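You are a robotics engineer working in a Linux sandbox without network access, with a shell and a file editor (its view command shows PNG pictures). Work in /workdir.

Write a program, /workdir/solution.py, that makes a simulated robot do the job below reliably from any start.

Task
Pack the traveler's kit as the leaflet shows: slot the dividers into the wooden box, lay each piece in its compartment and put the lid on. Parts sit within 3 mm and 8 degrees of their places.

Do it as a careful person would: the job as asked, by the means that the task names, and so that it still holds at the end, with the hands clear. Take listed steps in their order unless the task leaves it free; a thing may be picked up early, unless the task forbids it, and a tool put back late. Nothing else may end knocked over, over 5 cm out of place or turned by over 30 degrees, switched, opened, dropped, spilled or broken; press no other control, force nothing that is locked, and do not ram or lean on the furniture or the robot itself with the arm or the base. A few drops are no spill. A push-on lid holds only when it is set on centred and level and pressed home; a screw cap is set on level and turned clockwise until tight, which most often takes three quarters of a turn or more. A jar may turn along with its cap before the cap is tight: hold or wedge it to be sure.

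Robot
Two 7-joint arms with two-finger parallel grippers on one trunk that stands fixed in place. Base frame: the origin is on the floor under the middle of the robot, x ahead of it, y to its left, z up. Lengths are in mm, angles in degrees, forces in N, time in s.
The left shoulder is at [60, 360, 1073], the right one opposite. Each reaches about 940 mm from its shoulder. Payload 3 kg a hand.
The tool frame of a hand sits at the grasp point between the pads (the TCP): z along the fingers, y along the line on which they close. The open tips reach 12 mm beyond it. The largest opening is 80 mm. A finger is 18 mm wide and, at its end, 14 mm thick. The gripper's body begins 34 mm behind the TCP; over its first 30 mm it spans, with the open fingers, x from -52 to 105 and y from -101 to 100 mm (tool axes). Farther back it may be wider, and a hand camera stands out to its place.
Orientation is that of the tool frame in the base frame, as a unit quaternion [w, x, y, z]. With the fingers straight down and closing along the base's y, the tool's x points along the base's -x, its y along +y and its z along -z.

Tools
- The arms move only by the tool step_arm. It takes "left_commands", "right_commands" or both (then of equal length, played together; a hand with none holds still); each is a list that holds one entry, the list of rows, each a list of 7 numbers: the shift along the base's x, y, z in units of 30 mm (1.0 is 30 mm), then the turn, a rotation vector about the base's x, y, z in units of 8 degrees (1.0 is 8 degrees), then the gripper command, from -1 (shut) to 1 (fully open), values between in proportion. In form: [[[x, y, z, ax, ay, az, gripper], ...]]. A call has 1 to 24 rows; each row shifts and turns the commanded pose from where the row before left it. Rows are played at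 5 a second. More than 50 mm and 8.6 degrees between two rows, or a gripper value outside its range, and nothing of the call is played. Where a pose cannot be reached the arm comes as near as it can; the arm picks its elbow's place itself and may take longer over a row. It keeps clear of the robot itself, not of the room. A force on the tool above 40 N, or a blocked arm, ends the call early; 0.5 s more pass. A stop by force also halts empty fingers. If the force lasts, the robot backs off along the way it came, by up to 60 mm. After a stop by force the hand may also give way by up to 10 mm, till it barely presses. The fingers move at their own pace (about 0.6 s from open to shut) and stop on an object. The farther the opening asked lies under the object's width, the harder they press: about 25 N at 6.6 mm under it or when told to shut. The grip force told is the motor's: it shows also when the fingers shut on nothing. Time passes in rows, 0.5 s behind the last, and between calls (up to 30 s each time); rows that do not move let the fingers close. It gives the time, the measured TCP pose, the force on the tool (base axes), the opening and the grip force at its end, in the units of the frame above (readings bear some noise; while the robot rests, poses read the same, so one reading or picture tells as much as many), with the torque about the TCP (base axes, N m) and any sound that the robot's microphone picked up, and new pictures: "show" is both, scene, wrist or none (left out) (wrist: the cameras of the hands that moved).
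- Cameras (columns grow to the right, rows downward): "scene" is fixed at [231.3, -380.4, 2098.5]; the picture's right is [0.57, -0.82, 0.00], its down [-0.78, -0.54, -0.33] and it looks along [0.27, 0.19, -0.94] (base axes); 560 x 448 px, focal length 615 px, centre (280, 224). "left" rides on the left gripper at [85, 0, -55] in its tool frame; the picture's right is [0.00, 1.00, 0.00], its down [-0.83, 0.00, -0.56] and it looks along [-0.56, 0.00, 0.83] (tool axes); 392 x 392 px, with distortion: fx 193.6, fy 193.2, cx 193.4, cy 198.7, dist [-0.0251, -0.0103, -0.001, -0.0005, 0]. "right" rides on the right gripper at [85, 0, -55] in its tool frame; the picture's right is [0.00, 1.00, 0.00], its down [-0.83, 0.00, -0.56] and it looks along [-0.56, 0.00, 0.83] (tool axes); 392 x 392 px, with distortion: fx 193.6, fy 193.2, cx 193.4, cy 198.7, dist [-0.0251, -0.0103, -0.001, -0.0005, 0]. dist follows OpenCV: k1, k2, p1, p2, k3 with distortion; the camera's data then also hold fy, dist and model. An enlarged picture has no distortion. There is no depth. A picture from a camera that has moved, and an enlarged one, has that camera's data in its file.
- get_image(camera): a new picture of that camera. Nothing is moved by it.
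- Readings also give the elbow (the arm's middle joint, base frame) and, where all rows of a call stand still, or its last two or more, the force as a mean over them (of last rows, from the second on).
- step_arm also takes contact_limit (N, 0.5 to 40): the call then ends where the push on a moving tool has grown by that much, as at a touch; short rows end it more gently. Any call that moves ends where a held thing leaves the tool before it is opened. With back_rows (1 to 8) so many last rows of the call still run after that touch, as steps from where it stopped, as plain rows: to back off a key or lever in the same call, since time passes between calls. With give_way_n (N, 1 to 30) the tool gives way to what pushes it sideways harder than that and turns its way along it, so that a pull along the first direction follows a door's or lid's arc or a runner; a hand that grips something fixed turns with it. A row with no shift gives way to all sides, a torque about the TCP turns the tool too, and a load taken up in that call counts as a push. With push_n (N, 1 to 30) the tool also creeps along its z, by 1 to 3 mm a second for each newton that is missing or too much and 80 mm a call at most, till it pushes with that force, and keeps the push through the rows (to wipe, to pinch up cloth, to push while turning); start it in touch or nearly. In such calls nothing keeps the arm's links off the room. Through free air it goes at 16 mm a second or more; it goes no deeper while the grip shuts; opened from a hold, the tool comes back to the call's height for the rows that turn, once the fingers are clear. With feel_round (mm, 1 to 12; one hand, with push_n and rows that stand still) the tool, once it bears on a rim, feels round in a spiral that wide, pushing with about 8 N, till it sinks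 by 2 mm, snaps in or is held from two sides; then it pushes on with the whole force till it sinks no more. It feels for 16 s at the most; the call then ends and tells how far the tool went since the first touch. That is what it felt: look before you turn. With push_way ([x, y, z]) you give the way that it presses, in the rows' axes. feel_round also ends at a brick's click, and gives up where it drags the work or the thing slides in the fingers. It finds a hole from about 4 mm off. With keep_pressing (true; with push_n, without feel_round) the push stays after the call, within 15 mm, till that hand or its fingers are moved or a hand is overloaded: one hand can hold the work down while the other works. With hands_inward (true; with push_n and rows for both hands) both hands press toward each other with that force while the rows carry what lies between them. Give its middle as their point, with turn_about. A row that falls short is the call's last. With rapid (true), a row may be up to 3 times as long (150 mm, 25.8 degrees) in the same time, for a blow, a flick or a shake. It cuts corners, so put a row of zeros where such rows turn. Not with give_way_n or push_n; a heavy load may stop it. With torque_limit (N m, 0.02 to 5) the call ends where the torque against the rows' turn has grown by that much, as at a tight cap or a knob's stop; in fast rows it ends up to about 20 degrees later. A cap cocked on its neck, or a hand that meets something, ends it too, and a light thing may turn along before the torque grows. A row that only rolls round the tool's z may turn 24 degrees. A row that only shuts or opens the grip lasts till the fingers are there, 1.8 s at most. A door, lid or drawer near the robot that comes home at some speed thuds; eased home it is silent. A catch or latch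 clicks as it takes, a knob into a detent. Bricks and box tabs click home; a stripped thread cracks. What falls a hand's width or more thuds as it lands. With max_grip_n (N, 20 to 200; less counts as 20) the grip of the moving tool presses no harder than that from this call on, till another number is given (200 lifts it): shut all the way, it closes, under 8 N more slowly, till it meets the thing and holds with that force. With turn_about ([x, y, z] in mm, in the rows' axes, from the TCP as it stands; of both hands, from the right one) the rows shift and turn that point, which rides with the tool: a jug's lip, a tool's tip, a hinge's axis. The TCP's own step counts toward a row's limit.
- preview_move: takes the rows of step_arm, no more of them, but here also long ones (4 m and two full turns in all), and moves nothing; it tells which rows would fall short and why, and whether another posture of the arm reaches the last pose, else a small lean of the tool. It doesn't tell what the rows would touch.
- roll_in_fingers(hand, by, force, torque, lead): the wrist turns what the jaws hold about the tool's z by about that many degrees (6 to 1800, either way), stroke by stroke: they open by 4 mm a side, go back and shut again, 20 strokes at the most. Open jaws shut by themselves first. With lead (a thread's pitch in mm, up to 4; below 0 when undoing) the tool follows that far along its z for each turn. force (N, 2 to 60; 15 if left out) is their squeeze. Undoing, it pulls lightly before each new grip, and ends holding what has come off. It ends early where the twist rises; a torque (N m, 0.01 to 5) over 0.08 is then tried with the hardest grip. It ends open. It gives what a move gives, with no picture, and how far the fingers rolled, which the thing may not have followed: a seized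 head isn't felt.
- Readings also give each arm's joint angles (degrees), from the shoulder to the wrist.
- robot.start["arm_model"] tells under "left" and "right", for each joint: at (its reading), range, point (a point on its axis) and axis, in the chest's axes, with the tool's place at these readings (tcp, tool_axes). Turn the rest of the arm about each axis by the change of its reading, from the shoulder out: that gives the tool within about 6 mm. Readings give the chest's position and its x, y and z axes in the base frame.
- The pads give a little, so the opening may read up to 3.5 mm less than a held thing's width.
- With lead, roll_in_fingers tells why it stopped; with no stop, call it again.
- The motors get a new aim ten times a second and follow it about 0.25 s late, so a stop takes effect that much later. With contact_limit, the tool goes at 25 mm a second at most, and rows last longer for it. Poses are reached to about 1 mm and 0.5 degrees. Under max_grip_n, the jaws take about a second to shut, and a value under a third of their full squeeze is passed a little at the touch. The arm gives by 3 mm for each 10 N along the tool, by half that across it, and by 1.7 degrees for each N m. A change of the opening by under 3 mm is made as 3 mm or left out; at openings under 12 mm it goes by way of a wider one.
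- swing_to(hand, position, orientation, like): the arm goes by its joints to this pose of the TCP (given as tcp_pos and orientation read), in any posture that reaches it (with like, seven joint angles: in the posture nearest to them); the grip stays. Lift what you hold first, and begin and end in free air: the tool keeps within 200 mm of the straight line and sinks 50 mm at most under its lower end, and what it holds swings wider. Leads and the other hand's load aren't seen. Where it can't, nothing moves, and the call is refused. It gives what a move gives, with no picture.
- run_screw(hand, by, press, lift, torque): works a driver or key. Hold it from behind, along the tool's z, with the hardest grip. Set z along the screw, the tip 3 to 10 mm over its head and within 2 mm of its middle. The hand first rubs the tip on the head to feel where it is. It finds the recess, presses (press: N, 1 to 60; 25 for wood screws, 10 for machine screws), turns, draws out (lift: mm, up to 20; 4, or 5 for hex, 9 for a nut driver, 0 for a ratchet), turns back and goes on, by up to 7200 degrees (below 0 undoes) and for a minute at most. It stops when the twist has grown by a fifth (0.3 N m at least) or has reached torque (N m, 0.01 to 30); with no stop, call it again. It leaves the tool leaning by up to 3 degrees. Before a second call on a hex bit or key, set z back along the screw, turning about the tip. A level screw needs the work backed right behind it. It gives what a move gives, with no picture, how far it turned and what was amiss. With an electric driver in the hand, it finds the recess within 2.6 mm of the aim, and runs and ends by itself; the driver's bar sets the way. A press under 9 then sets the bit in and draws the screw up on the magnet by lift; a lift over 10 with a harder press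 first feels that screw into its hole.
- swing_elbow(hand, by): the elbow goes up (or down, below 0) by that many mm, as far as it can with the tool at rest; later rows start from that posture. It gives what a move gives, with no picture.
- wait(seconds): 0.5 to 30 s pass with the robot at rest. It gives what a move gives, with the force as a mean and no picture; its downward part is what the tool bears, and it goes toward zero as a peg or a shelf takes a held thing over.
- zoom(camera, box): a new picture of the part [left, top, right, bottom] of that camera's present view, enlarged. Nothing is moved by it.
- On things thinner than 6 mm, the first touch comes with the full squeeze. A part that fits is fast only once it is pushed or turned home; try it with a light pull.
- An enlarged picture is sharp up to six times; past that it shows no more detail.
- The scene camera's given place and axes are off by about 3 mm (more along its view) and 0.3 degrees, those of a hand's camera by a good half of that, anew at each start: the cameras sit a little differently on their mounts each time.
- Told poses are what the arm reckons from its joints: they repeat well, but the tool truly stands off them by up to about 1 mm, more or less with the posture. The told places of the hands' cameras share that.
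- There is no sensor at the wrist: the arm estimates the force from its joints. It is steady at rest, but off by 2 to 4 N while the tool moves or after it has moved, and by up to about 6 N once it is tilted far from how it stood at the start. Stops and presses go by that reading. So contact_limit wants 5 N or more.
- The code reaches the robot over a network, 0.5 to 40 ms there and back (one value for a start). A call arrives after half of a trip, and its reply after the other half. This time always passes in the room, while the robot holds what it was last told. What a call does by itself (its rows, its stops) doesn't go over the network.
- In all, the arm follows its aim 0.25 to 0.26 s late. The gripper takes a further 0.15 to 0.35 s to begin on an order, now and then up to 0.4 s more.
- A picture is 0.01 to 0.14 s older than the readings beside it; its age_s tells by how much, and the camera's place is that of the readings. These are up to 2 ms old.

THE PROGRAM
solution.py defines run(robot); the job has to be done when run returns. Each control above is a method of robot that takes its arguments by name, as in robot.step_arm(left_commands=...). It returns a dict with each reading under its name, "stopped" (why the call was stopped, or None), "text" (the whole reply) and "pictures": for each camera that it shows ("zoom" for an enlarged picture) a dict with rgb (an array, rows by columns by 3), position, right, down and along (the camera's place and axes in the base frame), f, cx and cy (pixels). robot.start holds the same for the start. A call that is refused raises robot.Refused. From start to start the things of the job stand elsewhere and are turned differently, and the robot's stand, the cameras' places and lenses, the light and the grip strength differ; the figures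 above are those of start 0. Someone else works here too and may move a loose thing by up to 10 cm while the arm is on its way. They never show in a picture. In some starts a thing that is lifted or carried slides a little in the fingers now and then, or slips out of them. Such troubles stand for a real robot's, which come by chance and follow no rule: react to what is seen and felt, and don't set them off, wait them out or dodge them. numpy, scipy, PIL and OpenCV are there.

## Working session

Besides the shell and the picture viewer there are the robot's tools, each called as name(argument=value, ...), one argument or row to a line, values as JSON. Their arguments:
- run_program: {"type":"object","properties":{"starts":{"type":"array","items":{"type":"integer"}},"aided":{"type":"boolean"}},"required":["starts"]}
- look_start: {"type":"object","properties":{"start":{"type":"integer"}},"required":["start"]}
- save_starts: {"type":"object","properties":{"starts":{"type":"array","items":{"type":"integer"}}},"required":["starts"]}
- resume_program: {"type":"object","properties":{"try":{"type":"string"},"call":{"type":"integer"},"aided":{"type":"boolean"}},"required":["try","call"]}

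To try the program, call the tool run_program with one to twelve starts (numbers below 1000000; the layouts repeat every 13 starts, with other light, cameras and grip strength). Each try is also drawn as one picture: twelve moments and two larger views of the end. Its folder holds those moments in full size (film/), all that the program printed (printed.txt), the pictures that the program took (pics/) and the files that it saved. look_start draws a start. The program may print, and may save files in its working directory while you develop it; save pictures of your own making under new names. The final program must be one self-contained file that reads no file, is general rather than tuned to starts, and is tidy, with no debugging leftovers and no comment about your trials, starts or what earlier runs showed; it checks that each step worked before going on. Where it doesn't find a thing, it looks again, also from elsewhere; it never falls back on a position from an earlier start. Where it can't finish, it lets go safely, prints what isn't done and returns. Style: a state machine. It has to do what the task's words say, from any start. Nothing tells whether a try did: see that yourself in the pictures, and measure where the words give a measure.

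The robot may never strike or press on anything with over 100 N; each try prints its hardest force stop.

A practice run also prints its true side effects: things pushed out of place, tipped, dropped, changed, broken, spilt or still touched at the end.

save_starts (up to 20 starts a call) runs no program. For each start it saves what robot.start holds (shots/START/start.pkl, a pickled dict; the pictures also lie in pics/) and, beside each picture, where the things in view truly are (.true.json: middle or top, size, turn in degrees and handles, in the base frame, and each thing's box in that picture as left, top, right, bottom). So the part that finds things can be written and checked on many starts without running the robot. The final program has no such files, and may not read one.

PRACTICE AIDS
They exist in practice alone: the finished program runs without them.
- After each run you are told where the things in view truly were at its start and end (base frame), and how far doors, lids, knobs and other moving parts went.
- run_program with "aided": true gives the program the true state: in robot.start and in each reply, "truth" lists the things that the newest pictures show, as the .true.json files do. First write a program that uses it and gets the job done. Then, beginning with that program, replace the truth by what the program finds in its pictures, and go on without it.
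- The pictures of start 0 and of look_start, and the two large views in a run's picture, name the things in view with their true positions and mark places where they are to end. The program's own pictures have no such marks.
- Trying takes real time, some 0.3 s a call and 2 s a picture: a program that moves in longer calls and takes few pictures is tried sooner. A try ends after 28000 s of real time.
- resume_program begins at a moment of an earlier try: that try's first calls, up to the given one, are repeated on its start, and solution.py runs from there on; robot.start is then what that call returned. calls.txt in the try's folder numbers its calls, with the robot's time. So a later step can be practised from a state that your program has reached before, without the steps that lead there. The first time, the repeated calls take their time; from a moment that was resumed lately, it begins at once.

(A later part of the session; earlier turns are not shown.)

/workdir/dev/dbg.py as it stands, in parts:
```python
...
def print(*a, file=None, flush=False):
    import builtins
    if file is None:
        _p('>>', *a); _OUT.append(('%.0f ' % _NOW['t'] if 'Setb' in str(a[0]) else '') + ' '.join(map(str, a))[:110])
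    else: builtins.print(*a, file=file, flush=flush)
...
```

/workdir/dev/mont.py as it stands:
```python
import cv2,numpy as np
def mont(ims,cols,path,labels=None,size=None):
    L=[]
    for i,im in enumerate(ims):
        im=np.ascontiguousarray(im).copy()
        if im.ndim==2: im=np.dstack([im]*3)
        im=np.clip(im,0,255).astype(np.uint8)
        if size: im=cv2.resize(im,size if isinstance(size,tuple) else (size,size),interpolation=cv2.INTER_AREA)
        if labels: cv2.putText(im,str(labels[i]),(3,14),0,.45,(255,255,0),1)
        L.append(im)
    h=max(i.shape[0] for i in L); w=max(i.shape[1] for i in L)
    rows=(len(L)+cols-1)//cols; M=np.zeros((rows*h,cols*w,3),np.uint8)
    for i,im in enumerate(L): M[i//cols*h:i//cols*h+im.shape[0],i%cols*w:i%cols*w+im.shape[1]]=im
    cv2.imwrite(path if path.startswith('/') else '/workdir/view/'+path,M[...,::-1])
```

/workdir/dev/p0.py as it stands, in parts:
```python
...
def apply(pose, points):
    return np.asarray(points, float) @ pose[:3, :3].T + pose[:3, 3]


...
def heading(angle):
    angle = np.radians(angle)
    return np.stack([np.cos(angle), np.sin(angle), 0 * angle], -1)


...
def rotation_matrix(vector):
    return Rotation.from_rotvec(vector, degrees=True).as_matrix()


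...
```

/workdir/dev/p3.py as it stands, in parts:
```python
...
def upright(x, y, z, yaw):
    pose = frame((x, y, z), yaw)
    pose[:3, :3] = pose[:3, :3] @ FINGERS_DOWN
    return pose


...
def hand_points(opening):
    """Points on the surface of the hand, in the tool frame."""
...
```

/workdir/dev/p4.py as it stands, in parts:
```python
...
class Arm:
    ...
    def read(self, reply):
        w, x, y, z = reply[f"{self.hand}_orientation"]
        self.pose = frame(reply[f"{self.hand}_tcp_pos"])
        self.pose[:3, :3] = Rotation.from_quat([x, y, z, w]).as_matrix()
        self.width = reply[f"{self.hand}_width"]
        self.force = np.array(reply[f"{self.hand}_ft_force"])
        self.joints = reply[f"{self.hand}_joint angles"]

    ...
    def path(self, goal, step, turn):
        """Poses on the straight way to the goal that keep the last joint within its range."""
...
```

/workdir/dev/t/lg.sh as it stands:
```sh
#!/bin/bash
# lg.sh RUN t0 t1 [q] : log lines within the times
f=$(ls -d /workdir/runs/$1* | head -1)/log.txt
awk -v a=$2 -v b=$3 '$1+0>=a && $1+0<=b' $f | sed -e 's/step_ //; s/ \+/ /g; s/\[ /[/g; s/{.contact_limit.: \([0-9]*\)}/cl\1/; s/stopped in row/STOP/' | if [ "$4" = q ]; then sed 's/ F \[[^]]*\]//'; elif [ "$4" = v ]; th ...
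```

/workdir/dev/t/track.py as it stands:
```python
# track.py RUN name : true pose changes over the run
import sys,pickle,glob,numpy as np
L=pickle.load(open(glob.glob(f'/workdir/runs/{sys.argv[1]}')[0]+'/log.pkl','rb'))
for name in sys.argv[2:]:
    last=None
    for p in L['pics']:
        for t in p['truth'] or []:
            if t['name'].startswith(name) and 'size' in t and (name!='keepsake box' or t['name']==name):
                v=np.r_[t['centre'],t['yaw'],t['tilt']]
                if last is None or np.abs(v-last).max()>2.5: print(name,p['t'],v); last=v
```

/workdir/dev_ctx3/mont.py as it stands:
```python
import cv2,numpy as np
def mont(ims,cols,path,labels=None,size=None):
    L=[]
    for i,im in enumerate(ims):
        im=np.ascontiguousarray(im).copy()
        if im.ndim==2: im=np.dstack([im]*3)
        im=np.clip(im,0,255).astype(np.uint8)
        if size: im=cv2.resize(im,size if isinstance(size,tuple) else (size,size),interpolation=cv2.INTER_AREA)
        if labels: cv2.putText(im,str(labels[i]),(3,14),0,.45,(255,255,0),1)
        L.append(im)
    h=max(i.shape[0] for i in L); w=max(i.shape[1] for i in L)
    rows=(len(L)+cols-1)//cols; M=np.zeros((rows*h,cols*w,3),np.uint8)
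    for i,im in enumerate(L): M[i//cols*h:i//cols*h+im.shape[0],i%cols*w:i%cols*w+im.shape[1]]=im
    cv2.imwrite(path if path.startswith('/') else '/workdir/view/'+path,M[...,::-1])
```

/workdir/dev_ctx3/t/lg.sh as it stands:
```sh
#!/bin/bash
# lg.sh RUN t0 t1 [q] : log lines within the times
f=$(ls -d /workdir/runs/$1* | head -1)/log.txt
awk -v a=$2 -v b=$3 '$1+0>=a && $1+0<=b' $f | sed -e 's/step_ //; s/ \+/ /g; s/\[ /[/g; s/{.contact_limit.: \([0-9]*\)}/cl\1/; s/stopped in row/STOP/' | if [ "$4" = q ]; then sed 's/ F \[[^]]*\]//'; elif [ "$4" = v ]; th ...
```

View /workdir/runs/023_start24/film.png

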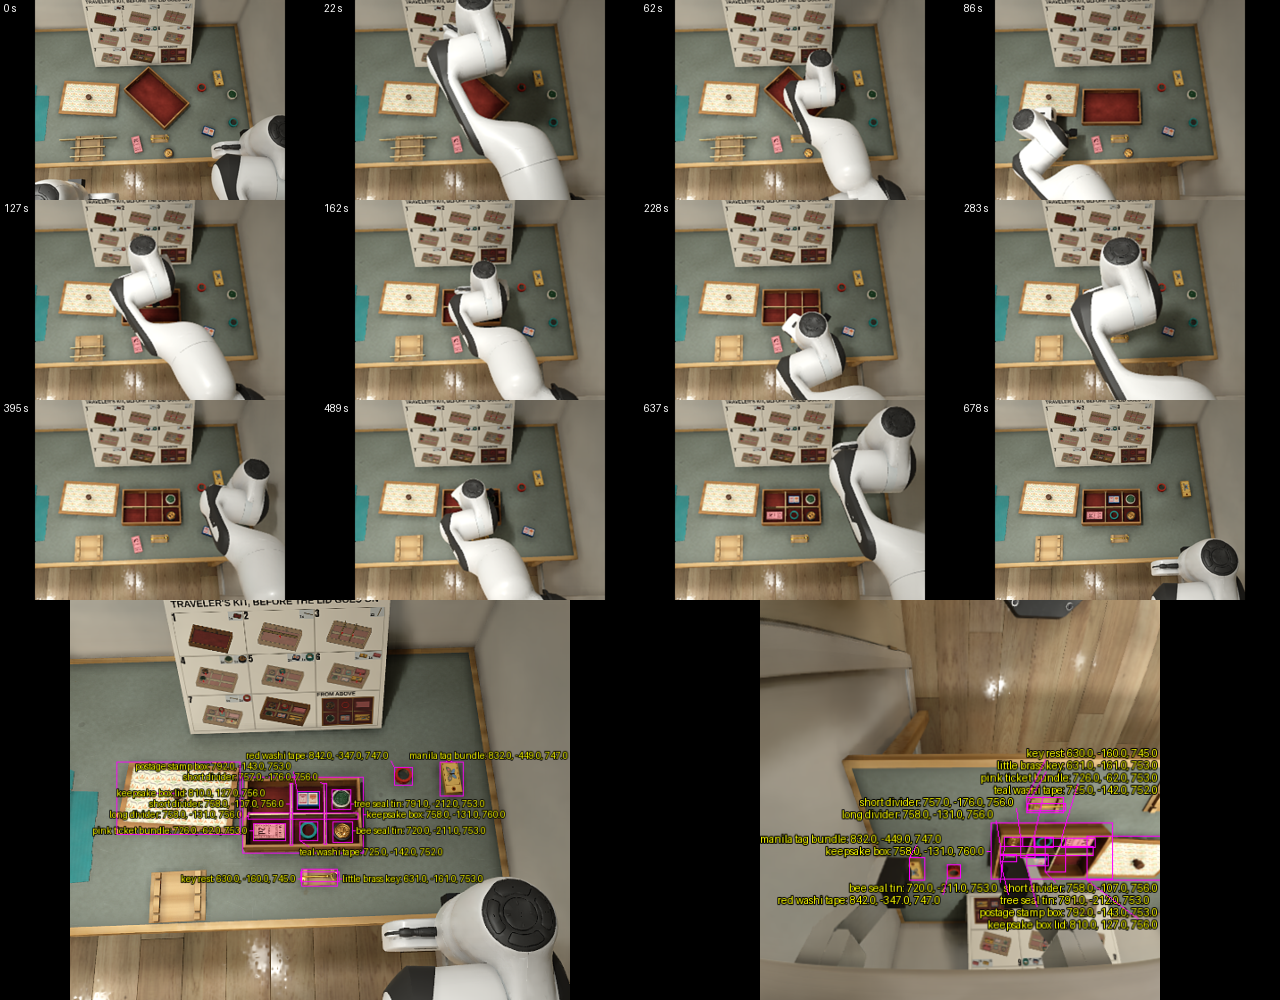

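```bash
cd /workdir; cat > dev/t/wall.py <<'E'
exec(open('/workdir/dev/t/lib.py').read())
import re,os
H=hand_points(40)
for r in sorted(glob.glob('/workdir/runs/01[5-9]*')+glob.glob('/workdir/runs/02*')):
    if not os.path.exists(r+'/log.txt'): continue
    lay=int(r.split('start')[1])%13; edge={4:-630,10:-580}.get(lay,-530); out=[]
    for l in open(r+'/log.txt'):
        m=re.match(r'\s*([\d.]+) #\d+ \w+ r n\d+ \[(.*?)\] yaw (\S+) lean (\S+)',l)
        if not m: continue
        p=eval(m[2]); yaw,lean=float(m[3]),float(m[4])
        if p[1]>edge+130: continue
        T=upright(*p,yaw)
        if lean>2: 
            T[:3,:3]=rotation_matrix(lean*heading(yaw-90 if abs(yaw)<90 else yaw+90))@T[:3,:3]
        P=apply(T,H); i=P[:,1].argmin()
        if P[i,1]<edge-14 or '40 N' in l: out.append('%s:%.0f(y%.0f l%.0f z%.0f)%s'%(m[1],P[i,1]-edge,yaw,lean,P[i,2],'STOP' if '40 N' in l else ''))
    if out: print(os.path.basename(r),lay,' '.join(out[:7]))
E
python3 dev/t/wall.py | cut -c1-260
```

```text
015_start2 2 243.8:-17(y-79 l0 z959) 244.7:-17(y-79 l0 z909) 246.1:-18(y-79 l0 z853) 247.8:-17(y-79 l0 z835) 249.4:-17(y-79 l0 z835) 250.7:-18(y-79 l0 z850) 251.8:-18(y-79 l0 z908)
016_start4 4 352.6:-21(y132 l0 z908) 353.7:-21(y132 l0 z851) 355.2:-21(y132 l0 z835) 356.7:-21(y132 l0 z835) 358.0:-21(y132 l0 z960) 373.6:-14(y-48 l0 z918) 375.0:-14(y-48 l0 z863)
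018_start1 1 239.7:-21(y-7 l18 z870) 240.8:-21(y-8 l18 z812) 242.3:-21(y-8 l18 z797) 243.6:-21(y-8 l18 z797) 244.9:-21(y-7 l18 z919) 253.6:-18(y-33 l0 z970) 254.7:-18(y-33 l0 z918)
018_start9 9 516.0:-20(y-73 l0 z970) 516.9:-19(y-73 l0 z919) 518.5:-20(y-73 l0 z862) 520.2:-20(y-73 l0 z844) 521.9:-20(y-73 l0 z844) 523.3:-20(y-73 l0 z859) 524.6:-20(y-73 l0 z918)
019_start0 0 429.1:-50(y41 l15 z1019) 430.0:-51(y41 l15 z969) 431.4:-51(y41 l15 z913) 433.1:-51(y41 l15 z894) 434.8:-51(y41 l15 z895) 436.1:-51(y41 l15 z910) 437.2:-51(y41 l15 z968)
019_start3 3 401.4:-18(y150 l33 z969) 402.4:-17(y150 l33 z969) 403.6:-18(y150 l33 z873) 405.0:-19(y150 l33 z816) 406.7:-18(y150 l33 z798) 408.3:-18(y150 l33 z798) 409.6:-18(y150 l33 z813)
019_start6 6 234.5:-21(y-3 l15 z920) 235.8:-21(y-3 l15 z821) 238.3:-20(y-3 l15 z797) 239.0:-20(y-3 l15 z797) 241.4:-20(y-3 l15 z869) 243.5:-20(y-3 l15 z1124) 763.0:-21(y106 l0 z960)
019_start7 7 264.9:-16(y52 l0 z960) 266.0:-16(y52 l0 z908) 267.5:-15(y52 l0 z858) 269.2:-15(y52 l0 z839) 270.3:-15(y52 l0 z839) 271.8:-15(y52 l0 z854) 272.9:-16(y52 l0 z908)
019_start8 8 259.8:-19(y-62 l0 z970) 260.8:-20(y-62 l0 z919) 262.2:-20(y-62 l0 z864) 263.9:-20(y-62 l0 z846) 265.6:-20(y-62 l0 z846) 266.9:-20(y-62 l0 z860) 268.0:-20(y-62 l0 z919)
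020_start0 0 459.1:-50(y41 l15 z1018) 460.0:-51(y41 l15 z968) 461.4:-50(y41 l15 z913) 463.1:-50(y41 l15 z894) 464.3:-51(y41 l15 z894) 465.6:-50(y41 l15 z910) 466.7:-51(y41 l15 z969)
020_start10 10 271.8:-17(y-44 l21 z870) 272.9:-17(y-44 l21 z813) 274.4:-17(y-44 l21 z798) 275.8:-17(y-44 l21 z798) 277.1:-17(y-44 l21 z920)
020_start11 11 268.4:-18(y-60 l0 z970) 269.3:-19(y-60 l0 z919) 270.7:-19(y-60 l0 z863) 272.4:-19(y-60 l0 z845) 274.0:-19(y-60 l0 z845) 275.3:-19(y-60 l0 z860) 276.5:-19(y-60 l0 z918)
020_start2 2 284.6:-21(y-73 l0 z970) 285.5:-21(y-73 l0 z918) 286.9:-21(y-73 l0 z863) 288.6:-21(y-73 l0 z845) 290.2:-21(y-73 l0 z845) 291.6:-21(y-73 l0 z860) 292.7:-21(y-73 l0 z918)
020_start5 5 303.2:-16(y-71 l0 z970) 304.3:-17(y-71 l0 z918) 305.7:-17(y-71 l0 z868) 307.4:-17(y-71 l0 z849) 309.1:-17(y-71 l0 z849) 310.5:-17(y-71 l0 z864) 311.6:-17(y-71 l0 z918)
020_start6 6 236.6:-21(y-3 l15 z920) 237.9:-21(y-3 l15 z820) 239.8:-21(y-3 l15 z810) 241.1:-21(y-3 l15 z810) 733.6:-31(y15 l23 z952) 734.4:-28(y15 l24 z989) 735.8:-41(y25 l22 z978)STOP
020_start7 7 222.2:-16(y51 l0 z960) 223.1:-16(y51 l0 z908) 224.5:-14(y51 l0 z857) 547.2:-18(y160 l36 z997) 548.5:-18(y160 l36 z872) 549.9:-18(y160 l36 z816) 551.7:-18(y160 l36 z797)
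022_start16 3 308.1:-84(y-92 l20 z1062) 309.1:-85(y-92 l20 z969) 311.2:-85(y-92 l20 z957) 312.4:-85(y-92 l20 z957) 317.7:-25(y-92 l20 z956) 422.4:-17(y150 l33 z974) 423.8:-17(y150 l33 z872)
022_start17 4 344.8:-20(y132 l0 z908) 345.9:-20(y132 l0 z850) 347.4:-21(y132 l0 z835) 349.0:-21(y132 l0 z835) 350.3:-20(y132 l0 z960) 365.8:-15(y-48 l0 z970) 366.7:-15(y-48 l0 z918)
022_start19 6 224.8:-19(y-8 l12 z919) 225.7:-20(y-8 l12 z868) 227.1:-20(y-8 l12 z814) 228.7:-21(y-8 l12 z808) 230.0:-20(y-8 l12 z808) 230.7:-20(y-8 l12 z808) 232.8:-20(y-8 l12 z866)
022_start20 7 258.0:-17(y51 l0 z960) 258.9:-17(y51 l0 z908) 260.3:-15(y51 l0 z857) 262.0:-15(y51 l0 z840) 263.6:-15(y51 l0 z840) 265.0:-15(y51 l0 z855) 266.1:-15(y51 l0 z907)
023_start19 6 224.6:-21(y-8 l12 z918) 225.5:-20(y-8 l12 z869) 226.9:-20(y-8 l12 z812) 228.7:-20(y-8 l12 z795) 230.1:-20(y-8 l12 z795) 231.5:-19(y-8 l12 z809) 232.6:-19(y-8 l12 z868)
023_start21 8 224.0:-22(y-62 l0 z970) 224.9:-22(y-62 l0 z918) 226.3:-22(y-62 l0 z864) 228.1:-23(y-62 l0 z845) 229.7:-23(y-62 l0 z845) 231.0:-22(y-62 l0 z860) 232.2:-22(y-62 l0 z918)
023_start24 11 268.2:-18(y-60 l0 z970) 269.1:-18(y-60 l0 z919) 269.9:-18(y-60 l0 z918) 270.6:-18(y-60 l0 z918) 272.9:-18(y-60 l0 z1175) 274.1:-18(y-60 l0 z1175) 299.1:-19(y-60 l0 z970)
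023_start29 3 346.1:-19(y150 l33 z974) 347.4:-19(y150 l33 z873) 348.8:-19(y150 l33 z817) 350.5:-18(y150 l33 z797) 352.1:-18(y150 l33 z798) 353.4:-18(y150 l33 z813) 354.6:-18(y150 l33 z871)
023_start33 7 218.4:-16(y51 l0 z960) 219.5:-16(y51 l0 z908) 220.9:-15(y51 l0 z857) 222.7:-15(y51 l0 z839) 224.4:-14(y51 l0 z838) 225.9:-15(y51 l0 z854) 227.0:-15(y51 l0 z908)
```

```bash
cd /workdir; W=150 dev/t/lg.sh 023_start24 262 335 v | grep -v "v\[.*,.*\]"; python3 dev/t/track.py 023_start24 'tree seal tin' | head -4; echo; W=170 dev/t/lg.sh 023_start27 738 753 q; echo;  W=150 dev/t/lg.sh 023_start27 108 118; python3 dev/t/track.py 023_start27 'long divider' | head -5
```

```text
 263.2 ident49 tree tin v[41] q0.81 [804.1 -473.4 740. ] 10.0/0.0 moved [1. 2.2 0. ] 10.0 err [-0.9 -0.4 0. ] 0.0 tilt 0
 263.2 STATE plan_packing tree tin
 263.2 STATE plan_clearing tree tin
 263.2 STATE fetch tree tin
 269.1 fit50 tree tin v[42] q0.43 [804.4 -473.6 740. ] 10.0/0.0 moved [0.3 -0.2 0. ] -0.0 err [-0.6 -0.6 0. ] 0.0 tilt 0
 269.1 SETBACK the tree tin is not where it was
 269.1 >> Setback: the tree tin is not where it was.
 269.1 STATE recover tree tin
 270.6 STATE survey tree tin
 286.5 STATE choose tree tin
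 292.5 ident61 tree tin v[46] q0.59 [804.9 -474.8 740. ] 10.0/0.0 moved [1.7 0.1 0. ] -0.0 err [-0.1 -1.8 0. ] 0.0 tilt 0
 292.5 STATE plan_packing tree tin
 292.5 STATE plan_clearing tree tin
 292.5 STATE fetch tree tin
 300.0 fit62 tree tin v[47] q0.76 [803.8 -473.4 740. ] 10.0/0.0 moved [-0.8 1.6 0. ] -0.0 err [-1.2 -0.4 0. ] 0.0 tilt 0
 306.0 STATE stage tree tin
 315.7 STATE choose tree tin
 321.3 ident63 tree tin v[48] q0.86 [779.2 -459.8 740. ] 26.7/0.0 moved [-0.9 -0.2 0. ] 1.0 err [-0.8 -0.8 0. ] 0.7 tilt 0
 321.3 STATE plan_packing tree tin
 321.3 STATE fetch tree tin
 330.3 fit64 tree tin v[49] q0.40 [778.3 -459.8 740. ] 26.7/0.0 moved [-0.7 0.4 0. ] -0.0 err [-1.7 -0.8 0. ] 0.7 tilt 0
 330.3 SETBACK the tree tin is not where it was
 330.3 >> Setback: the tree tin is not where it was.
 330.3 STATE recover tree tin
 331.8 STATE survey tree tin
tree seal tin 11.7 [ 805. -473.  748.   10.    0.]
tree seal tin 321.3 [ 780. -459.  748.   26.    0.]
tree seal tin 378.9 [ 789. -213.  818.   88.    0.]
tree seal tin 391.1 [ 791. -212.  753.   88.    0.]

 738.4 #582 swing l n0 [809.8, 150.1, 890.2] yaw 105.5 lean 22.0 w 40.0 q [15, 49, -3, 75, 29, 50, 101, 290] 
 739.1 #583 l n1 [825.0, 150.9, 890.7] yaw 105.5 lean 22.0 w 40.0 q [14, 52, -3, 68, 28, 52, 102, 291] 
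 740.0 #584 l n2 [824.9, 150.1, 831.7] yaw 105.5 lean 22.1 w 40.0 q [14, 58, -2, 67, 29, 48, 100, 289] 
 740.0 fit151 lid v[129] q0.97 [824.9 147.9 740. ] 75.5/0.0 moved [-0.5 0.3 0. ] -0.0 err [0.9 -0.1 -10.5] -179.5 tilt 0
 741.2 #586 l n3 [824.2, 149.8, 788.3] yaw 105.5 lean 22.0 w 37.1 q [14, 63, -2, 65, 30, 46, 99, 287] 
 742.9 #587 l n6 [824.9, 149.8, 770.4] yaw 105.5 lean 22.0 w 37.1 q [14, 65, -2, 63, 30, 45, 98, 287] cl10 
 744.0 #588 l n1 [824.9, 149.9, 770.5] yaw 105.5 lean 22.1 w 21.1 q [14, 65, -2, 63, 30, 45, 98, 287] 
 745.3 #589 l n4 [824.4, 149.7, 785.4] yaw 105.5 lean 22.0 w 21.1 q [14, 63, -2, 65, 30, 46, 99, 287] 
 745.3 STATE fit_lid lid
 746.7 #590 l n4 [824.8, 150.0, 839.0] yaw 105.5 lean 21.9 w 21.1 q [14, 57, -2, 68, 29, 48, 100, 289] 
 747.4 #591 l n1 [809.9, 149.5, 839.7] yaw 105.5 lean 22.0 w 21.1 q [14, 54, -2, 74, 30, 46, 99, 288] 
 750.1 #592 l n11 [777.1, 124.5, 839.3] yaw 40.0 lean 22.1 w 21.1 q [12, 69, 5, 42, 13, 83, 51, 288] 
 751.6 #593 l n16 [765.3, 120.6, 839.4] yaw 23.3 lean 21.8 w 21.1 q [12, 77, 10, 27, 4, 94, 39, 277] SHORT : row 5 (row 5: the arm is stretched; short by 1.0 mm and 3.0 d
 751.6 SETBACK the left arm was stopped: out of reach
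 751.6 >> Setback: the left arm was stopped: out of reach.
 751.6 STATE recover lid
 752.7 #594 l n3 [765.0, 120.6, 839.2] yaw 23.3 lean 21.9 w 21.1 q [12, 77, 10, 27, 4, 94, 39, 277] 

 108.7 #62 r n9 [693.4, -59.6, 830.0] yaw 112.3 lean 0.0 w 2.7 F [-0.3, -0.1, -1.2] 
 111.0 #63 r n9 [709.9, -230.3, 830.4] yaw 122.8 lean 0.3 w 2.7 F [-0.8, 1.5, -0.6] 
 114.0 #64 r n13 [711.5, -230.5, 802.5] yaw 122.7 lean 0.2 w 2.7 F [0.1, -0.5, 0.1] cl12 STOP 12 (right hand): the force on the tool changed by as muc
 115.2 #65 r n4 [711.2, -230.3, 802.5] yaw 122.7 lean 0.3 w 2.7 F [1.3, -0.8, 0.1] cl12 STOP 4 (right hand): the force on the tool changed by as much 
 115.2 STATE slot long divider
 116.1 #66 r n2 [710.0, -230.9, 829.3] yaw 122.7 lean 0.3 w 2.7 F [-0.6, 0.7, -2.3] 
 117.4 #67 r n4 [756.1, -174.7, 829.1] yaw 103.1 lean 0.4 w 2.7 F [-2.3, -0.6, -1.2] 
 117.4 held20 long divider v[12] q1.00 [750.9 -150. 807.1] -76.8/1.0 moved [0.5 0.5 0.6] 0.1 err [0.8 0.2 1.1] 0.2 tilt 0
 117.4 slip xyz [0.1 -0.5 -0.9] pitch 0.8
 117.4 held21 long divider v[13] q0.00 [750.8 -149.4 806.7] -76.8/0.9 moved [-0.3 0.6 0.2] 0.2 err [0.8 0.8 0.7] 0.2 tilt 0
 117.4 slip xyz [-0.6 -0.6 -0.5] pitch 0.7
 117.4 SETBACK the long divider is not seen in the fingers
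 117.4 >> Setback: the long divider is not seen in the fingers.
 117.4 STATE recover long divider
long divider 11.3 [671. 136. 755. -79.   0.]
long divider 117.4 [ 750. -150.  817.  -77.    0.]
long divider 124.2 [ 587.   53. 1073. -141.    0.]
long divider 127.5 [ 696. -152. 1073. -162.    0.]
long divider 130.1 [ 730. -382. 1074.  178.    0.]
```

```bash
cd /workdir && ls dev dev/t && wc -l dev/p*.py && cat dev/p0.py dev/p1.py
```

```text
dev:
build.sh
d2.pkl
d3.pkl
d4.pkl
dbg.py
e1.py
e2.py
e3.py
e4.py
e5.py
e6.py
layouts.py
mont.py
p0.py
p1.py
p2.py
p3.py
p4.py
p5.py
p5_old.txt
t
x0.py
x1.py
x2.py
x3.py

dev/t:
bend.py
bias.py
box.py
boxreg.py
col.py
dims.py
dims2.py
dims3.py
dims4.py
dims5.py
ed.py
ev.py
key.py
key2.py
key3.py
key4.py
leaf.py
lg.sh
lib.py
near.py
path.py
plan.py
planall.sh
pv.py
q.py
q6.py
q7.py
qs.py
qs2.py
qs3.py
refit.py
seal.py
seal2.py
shapes.py
shapes2.py
show.py
surv.py
svreg.py
track.py
wall.py
wid.py
wr.py
   95 dev/p0.py
  160 dev/p1.py
  380 dev/p2.py
  457 dev/p3.py
  170 dev/p4.py
  631 dev/p5.py
 1893 total
"""Packs the traveler's kit: dividers into the box, each piece into its compartment, lid on.

Lengths are in mm and angles in degrees. A pose is a 4 x 4 matrix in the base frame; a thing's
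own frame lies in the middle of its underside, with x along its length.
"""
import copy
import itertools
from collections import Counter
from dataclasses import dataclass

import cv2
import numpy as np
from scipy.spatial.transform import Rotation

TABLE = 740.0
UP = np.array([0.0, 0.0, 1.0])


# --------------------------------------------------------------------------------- geometry

def frame(position=(0, 0, 0), yaw=0.0, pitch=0.0, roll=0.0):
    pose = np.eye(4)
    pose[:3, :3] = Rotation.from_euler("ZYX", [yaw, pitch, roll], degrees=True).as_matrix()
    pose[:3, 3] = position
    return pose


def shifted(pose, by):
    """The pose moved along the base's axes."""
    pose = pose.copy()
    pose[:3, 3] += by
    return pose


def apply(pose, points):
    return np.asarray(points, float) @ pose[:3, :3].T + pose[:3, 3]


def inverse(pose):
    return np.linalg.inv(pose)


def yaw_of(pose):
    return float(np.degrees(np.arctan2(pose[1, 0], pose[0, 0])))


def laid_on(z, pose):
    """The pose made level, at that height."""
    return frame((*pose[:2, 3], z), yaw_of(pose))


def lean_of(pose):
    return float(np.degrees(np.arccos(np.clip(abs(pose[2, 2]), 0, 1))))


def wrap(angle, period=360.0):
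    return (angle + period / 2) % period - period / 2


def heading(angle):
    angle = np.radians(angle)
    return np.stack([np.cos(angle), np.sin(angle), 0 * angle], -1)


def rotation_vector(matrix):
    return Rotation.from_matrix(matrix).as_rotvec(degrees=True)


def rotation_matrix(vector):
    return Rotation.from_rotvec(vector, degrees=True).as_matrix()


def unit(vectors):
    return vectors / np.maximum(np.linalg.norm(vectors, axis=-1, keepdims=True), 1e-9)


def grid(*axes):
    return np.stack(np.meshgrid(*axes, indexing="ij"), -1).reshape(-1, len(axes)).astype(float)


def span(low, high, step):
    return np.linspace(low, high, int(np.ceil(abs(high - low) / step)) + 1)


def oblong(length, width, x=0.0, y=0.0):
    return np.array([[-1, -1], [1, -1], [1, 1], [-1, 1]]) * [length / 2, width / 2] + [x, y]


def disc(diameter, x=0.0, y=0.0):
    return heading(np.arange(0, 360, 7.5))[:, :2] * diameter / 2 + [x, y]


def at_height(outline, z):
    return np.column_stack([outline, np.full(len(outline), float(z))])


# ------------------------------------------------------------------------------- the things

def rim(outline, z, step, side=1, face=1):
    """Edge points round an outline, as rows of point, tangent and the normals of the two faces there.

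    side is 1 for an outer wall and -1 for an inner one; face is 1 for a top edge and -1 for a foot.
    """
    legs = np.roll(outline, -1, axis=0) - outline
    ends = np.concatenate([[0], np.cumsum(np.linalg.norm(legs, axis=1))])
    if len(outline) == 4:
        way = np.concatenate([np.linspace(a, b, 2 * max(int((b - a) / step), 4) + 1)[1::2]
                              for a, b in zip(ends, ends[1:])])
    else:
        way = np.arange(step / 2, ends[-1], step)
    leg = np.searchsorted(ends, way) - 1
    tangents = unit(legs[leg])
    points = outline[leg] + tangents * (way - ends[leg])[:, None]
    return np.hstack([at_height(points, z), at_height(tangents, 0),
                      at_height(side * tangents[:, ::-1] * [1, -1], 0), at_height(0 * points, face)])


def prism(outline, height, step):
    """The edges of a body that stands on this outline."""
    edges = [rim(outline, height, step), rim(outline, 0, 2 * step, face=-1)]
    if len(outline) == 4:
        edges += [[[x, y, z, *UP, np.sign(x), 0, 0, 0, np.sign(y), 0]]
                  for x, y in outline for z in np.linspace(2, height - 2, 6)]
    return np.vstack(edges)


def block(length, width, top, x=0.0, y=0.0, bottom=0.0):
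    return x, y, length, width, bottom, top


@dataclass
class Kind:
    """What a thing looks like.

    patches: (outline, colour, weight) in the plane at the height face; each is painted over those before.
    turn: the turn after which the patches repeat, 0 for a round thing.
    marks: lines of points across a detail that tells one end from the other.
    """
    size: tuple
    edges: np.ndarray
    face: float
    patches: list
    turn: float = 180.0
    round: bool = False
    blocks: list = None
    marks: list = ()

    def __post_init__(self):
        self.blocks = self.blocks or [block(*self.size)]

    def outline(self, margin=0.0):
        length, width = self.size[0] + 2 * margin, self.size[1] + 2 * margin
        return disc(length) if self.round else oblong(length, width)


def flat_piece(size, colour, edges=(), patches=(), marks=()):
    outline = oblong(*size[:2])
    return Kind(size, np.vstack([prism(outline, size[2], 1.5), *edges]), size[2],
                [(oblong(size[0] + 18, size[1] + 18), colour, -1), (outline, colour, 1), *patches], marks=marks)


def tape(colour):
    edges = np.vstack([prism(disc(35.2), 15, 1.2), rim(disc(25), 15, 1.2, side=-1)])
    patches = [(disc(52), colour, -1), (disc(35), colour, 1.2), (disc(22), colour, -0.4)]
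    return Kind((35, 35, 15), edges, 15, patches, turn=0, round=True)


SEAL = np.interp(np.arange(360), np.arange(0, 360, 6), [  # a wax seal's radius, degree by degree
    174, 174, 173, 170, 168, 166, 165, 164, 164, 164, 164, 164, 163, 162, 161, 161, 161, 162, 163, 166,
    168, 170, 171, 171, 169, 167, 163, 160, 157, 155, 156, 162, 170, 177, 179, 174, 169, 166, 164, 164,
    164, 164, 165, 166, 167, 168, 167, 167, 165, 163, 160, 158, 157, 157, 158, 161, 164, 168, 171, 173], period=360) / 10


def tin(colour):
    seal = heading(np.arange(0, 360, 6))[:, :2] * SEAL[::6, None]
    edges = np.vstack([prism(disc(39.7), 12.5, 1.5), rim(seal, 13.7, 0.8)])
    return Kind((40, 40, 16), edges, 14, [(disc(50), colour, -1.3), (disc(32), colour, 1)], turn=0, round=True)


def divider(length, notches=()):
    patches = [(oblong(length + 14, 20), "wood", -1), (oblong(length, 5), "wood", 1)]
    return Kind((length, 3, 22), prism(oblong(length, 3), 22, 1.5), 22, patches,
                marks=[grid(span(x - 5, x + 5, 0.4), [0], [22]) for x in notches])


def key():
    bow = disc(1) * [15.4, 18] + [30.1, 0]
    hole = disc(1)[::-1] * [9.2, 12.2] + [30.1, 0]
    shaft, bit = rim(oblong(49, 3.9, -13.4), 2.2, 1.2), rim(oblong(6.8, 5.8, -31.1, -4.9), 4, 1)
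    edges = np.vstack([shaft[shaft[:, 6] < 0.5], bit[bit[:, 7] < 0.5], rim(bow, 2.2, 1), rim(hole, 2.2, 1)])
    patches = [(oblong(92, 30), "wood", -1), (oblong(76, 5), "wood", 1), (bow, "wood", 1), (hole, "wood", -1)]
    return Kind((76, 18, 4.5), edges, 2.2, patches, turn=360,
                blocks=[block(76, 5, 4.5), block(16, 19, 4, 30.1), block(8, 7, 4.5, -31, -5)])


FLOOR, RIB_TOP, RIM, LIP = 5.0, 26.0, 40.0, 6.0
CROSS_SLOTS = (-45.0, 24.0)
WALLS = [block(237, 6, RIM, 0, 70.5), block(237, 6, RIM, 0, -70.5),
         block(6, 147, RIM, 115.5), block(6, 147, RIM, -115.5)]
RIBS = [block(12, 5, RIB_TOP, x, y) for x in CROSS_SLOTS for y in (-65, 65)]
RIBS += [block(5, 12, RIB_TOP, x) for x in (-110, 110)]
KNOB, KNOB_TOP = 22.0, 32.0

KINDS = {
    "box": Kind((237, 147, RIM),
                np.vstack([rim(oblong(237, 147), RIM, 4), rim(oblong(225, 135), RIM, 4, side=-1),
                           rim(oblong(225, 135), FLOOR, 7, side=-1, face=-1), rim(oblong(237, 147), 0, 7, face=-1)]),
                20, [(oblong(275, 185), "red", -1), (oblong(222, 132), "red", 1.4)],
                blocks=[*WALLS, *RIBS, block(237, 147, FLOOR)],
                marks=[grid(span(x - 8, x + 8, 0.5), [y], [RIB_TOP]) for x in CROSS_SLOTS for y in (-64.5, 64.5)]),
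    "lid": Kind((237, 147, 11), np.vstack([rim(oblong(237, 147), 11, 4), rim(oblong(214, 124), 11, 4)]),
                11, [(oblong(262, 172), "wood", -0.5), (oblong(237, 147), "wood", 1), (oblong(214, 124), "wood", -0.5),
                     (oblong(214, 124), "white", 0.5)],
                blocks=[block(237, 147, 11), block(KNOB, KNOB, KNOB_TOP)]),
    "divider rest": Kind((110, 100, 12),
                         np.vstack([rim(oblong(110, 100), 4, 3), rim(oblong(12, 100, -40), 12, 3),
                                    rim(oblong(12, 100, 40), 12, 3)]),
                         8, [(oblong(140, 130), "wood", -1), (oblong(110, 100), "wood", 1.2)],
                         blocks=[block(110, 100, 4), block(12, 100, 12, -40), block(12, 100, 12, 40)]),
    "key rest": Kind((70, 32, 11),
                     np.vstack([rim(oblong(70, 32), 3, 2), rim(oblong(8, 31, -27), 11, 2), rim(oblong(8, 31, 27), 11, 2)]),
                     7, [(oblong(92, 52), "wood", -1), (oblong(70, 32), "wood", 1)],
                     blocks=[block(70, 32, 3), block(8, 32, 11, -27), block(8, 32, 11, 27)]),
    "long divider": divider(224, CROSS_SLOTS),
    "first short divider": divider(134),
    "second short divider": divider(134),
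    "bee tin": tin("wood"),
    "tree tin": tin("green"),
    "teal tape": tape("teal"),
    "stamp box": flat_piece((46, 33, 15.7), "blue", [rim(oblong(19.1, 25.1, x), 16, 2) for x in (-10.6, 10.6)],
                            [(oblong(39, 24), "blue", -0.3)]),
    "pink tickets": flat_piece((63.6, 31.6, 16), "pink", marks=[grid([x], span(-8, 8, 0.4), [16]) for x in (-24, -23)]),
    "manila tags": flat_piece((70, 35, 14.7), "yellow", marks=[grid([-27], span(-7, 7, 0.4), [15])]),
    "red tape": tape("red"),
    "key": key(),
}

PLACES = {  # in the box's frame, in the leaflet's order
    "long divider": frame((0, 0, FLOOR)),
    "first short divider": frame((CROSS_SLOTS[0], 0, FLOOR), 90),
    "second short divider": frame((CROSS_SLOTS[1], 0, FLOOR), 90),
    "bee tin": frame((-79.5, 34.5, FLOOR)),
    "tree tin": frame((-79.5, -34.5, FLOOR)),
    "teal tape": frame((-10.5, 34.5, FLOOR)),
    "stamp box": frame((-10.5, -34.5, FLOOR)),
    "pink tickets": frame((69, 34.5, FLOOR)),
    "manila tags": frame((69, -34.5, FLOOR)),
    "red tape": frame((-10.5, 34.5, FLOOR + 15)),
    "key": frame((69.5, -34.5, FLOOR + 14.7)),
    "lid": frame((0, 0, RIM - LIP)),
}
DIVIDERS = list(PLACES)[:3]
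PIECES = list(PLACES)[3:-1]
LIES_ON = {"red tape": "teal tape", "key": "manila tags"}
```

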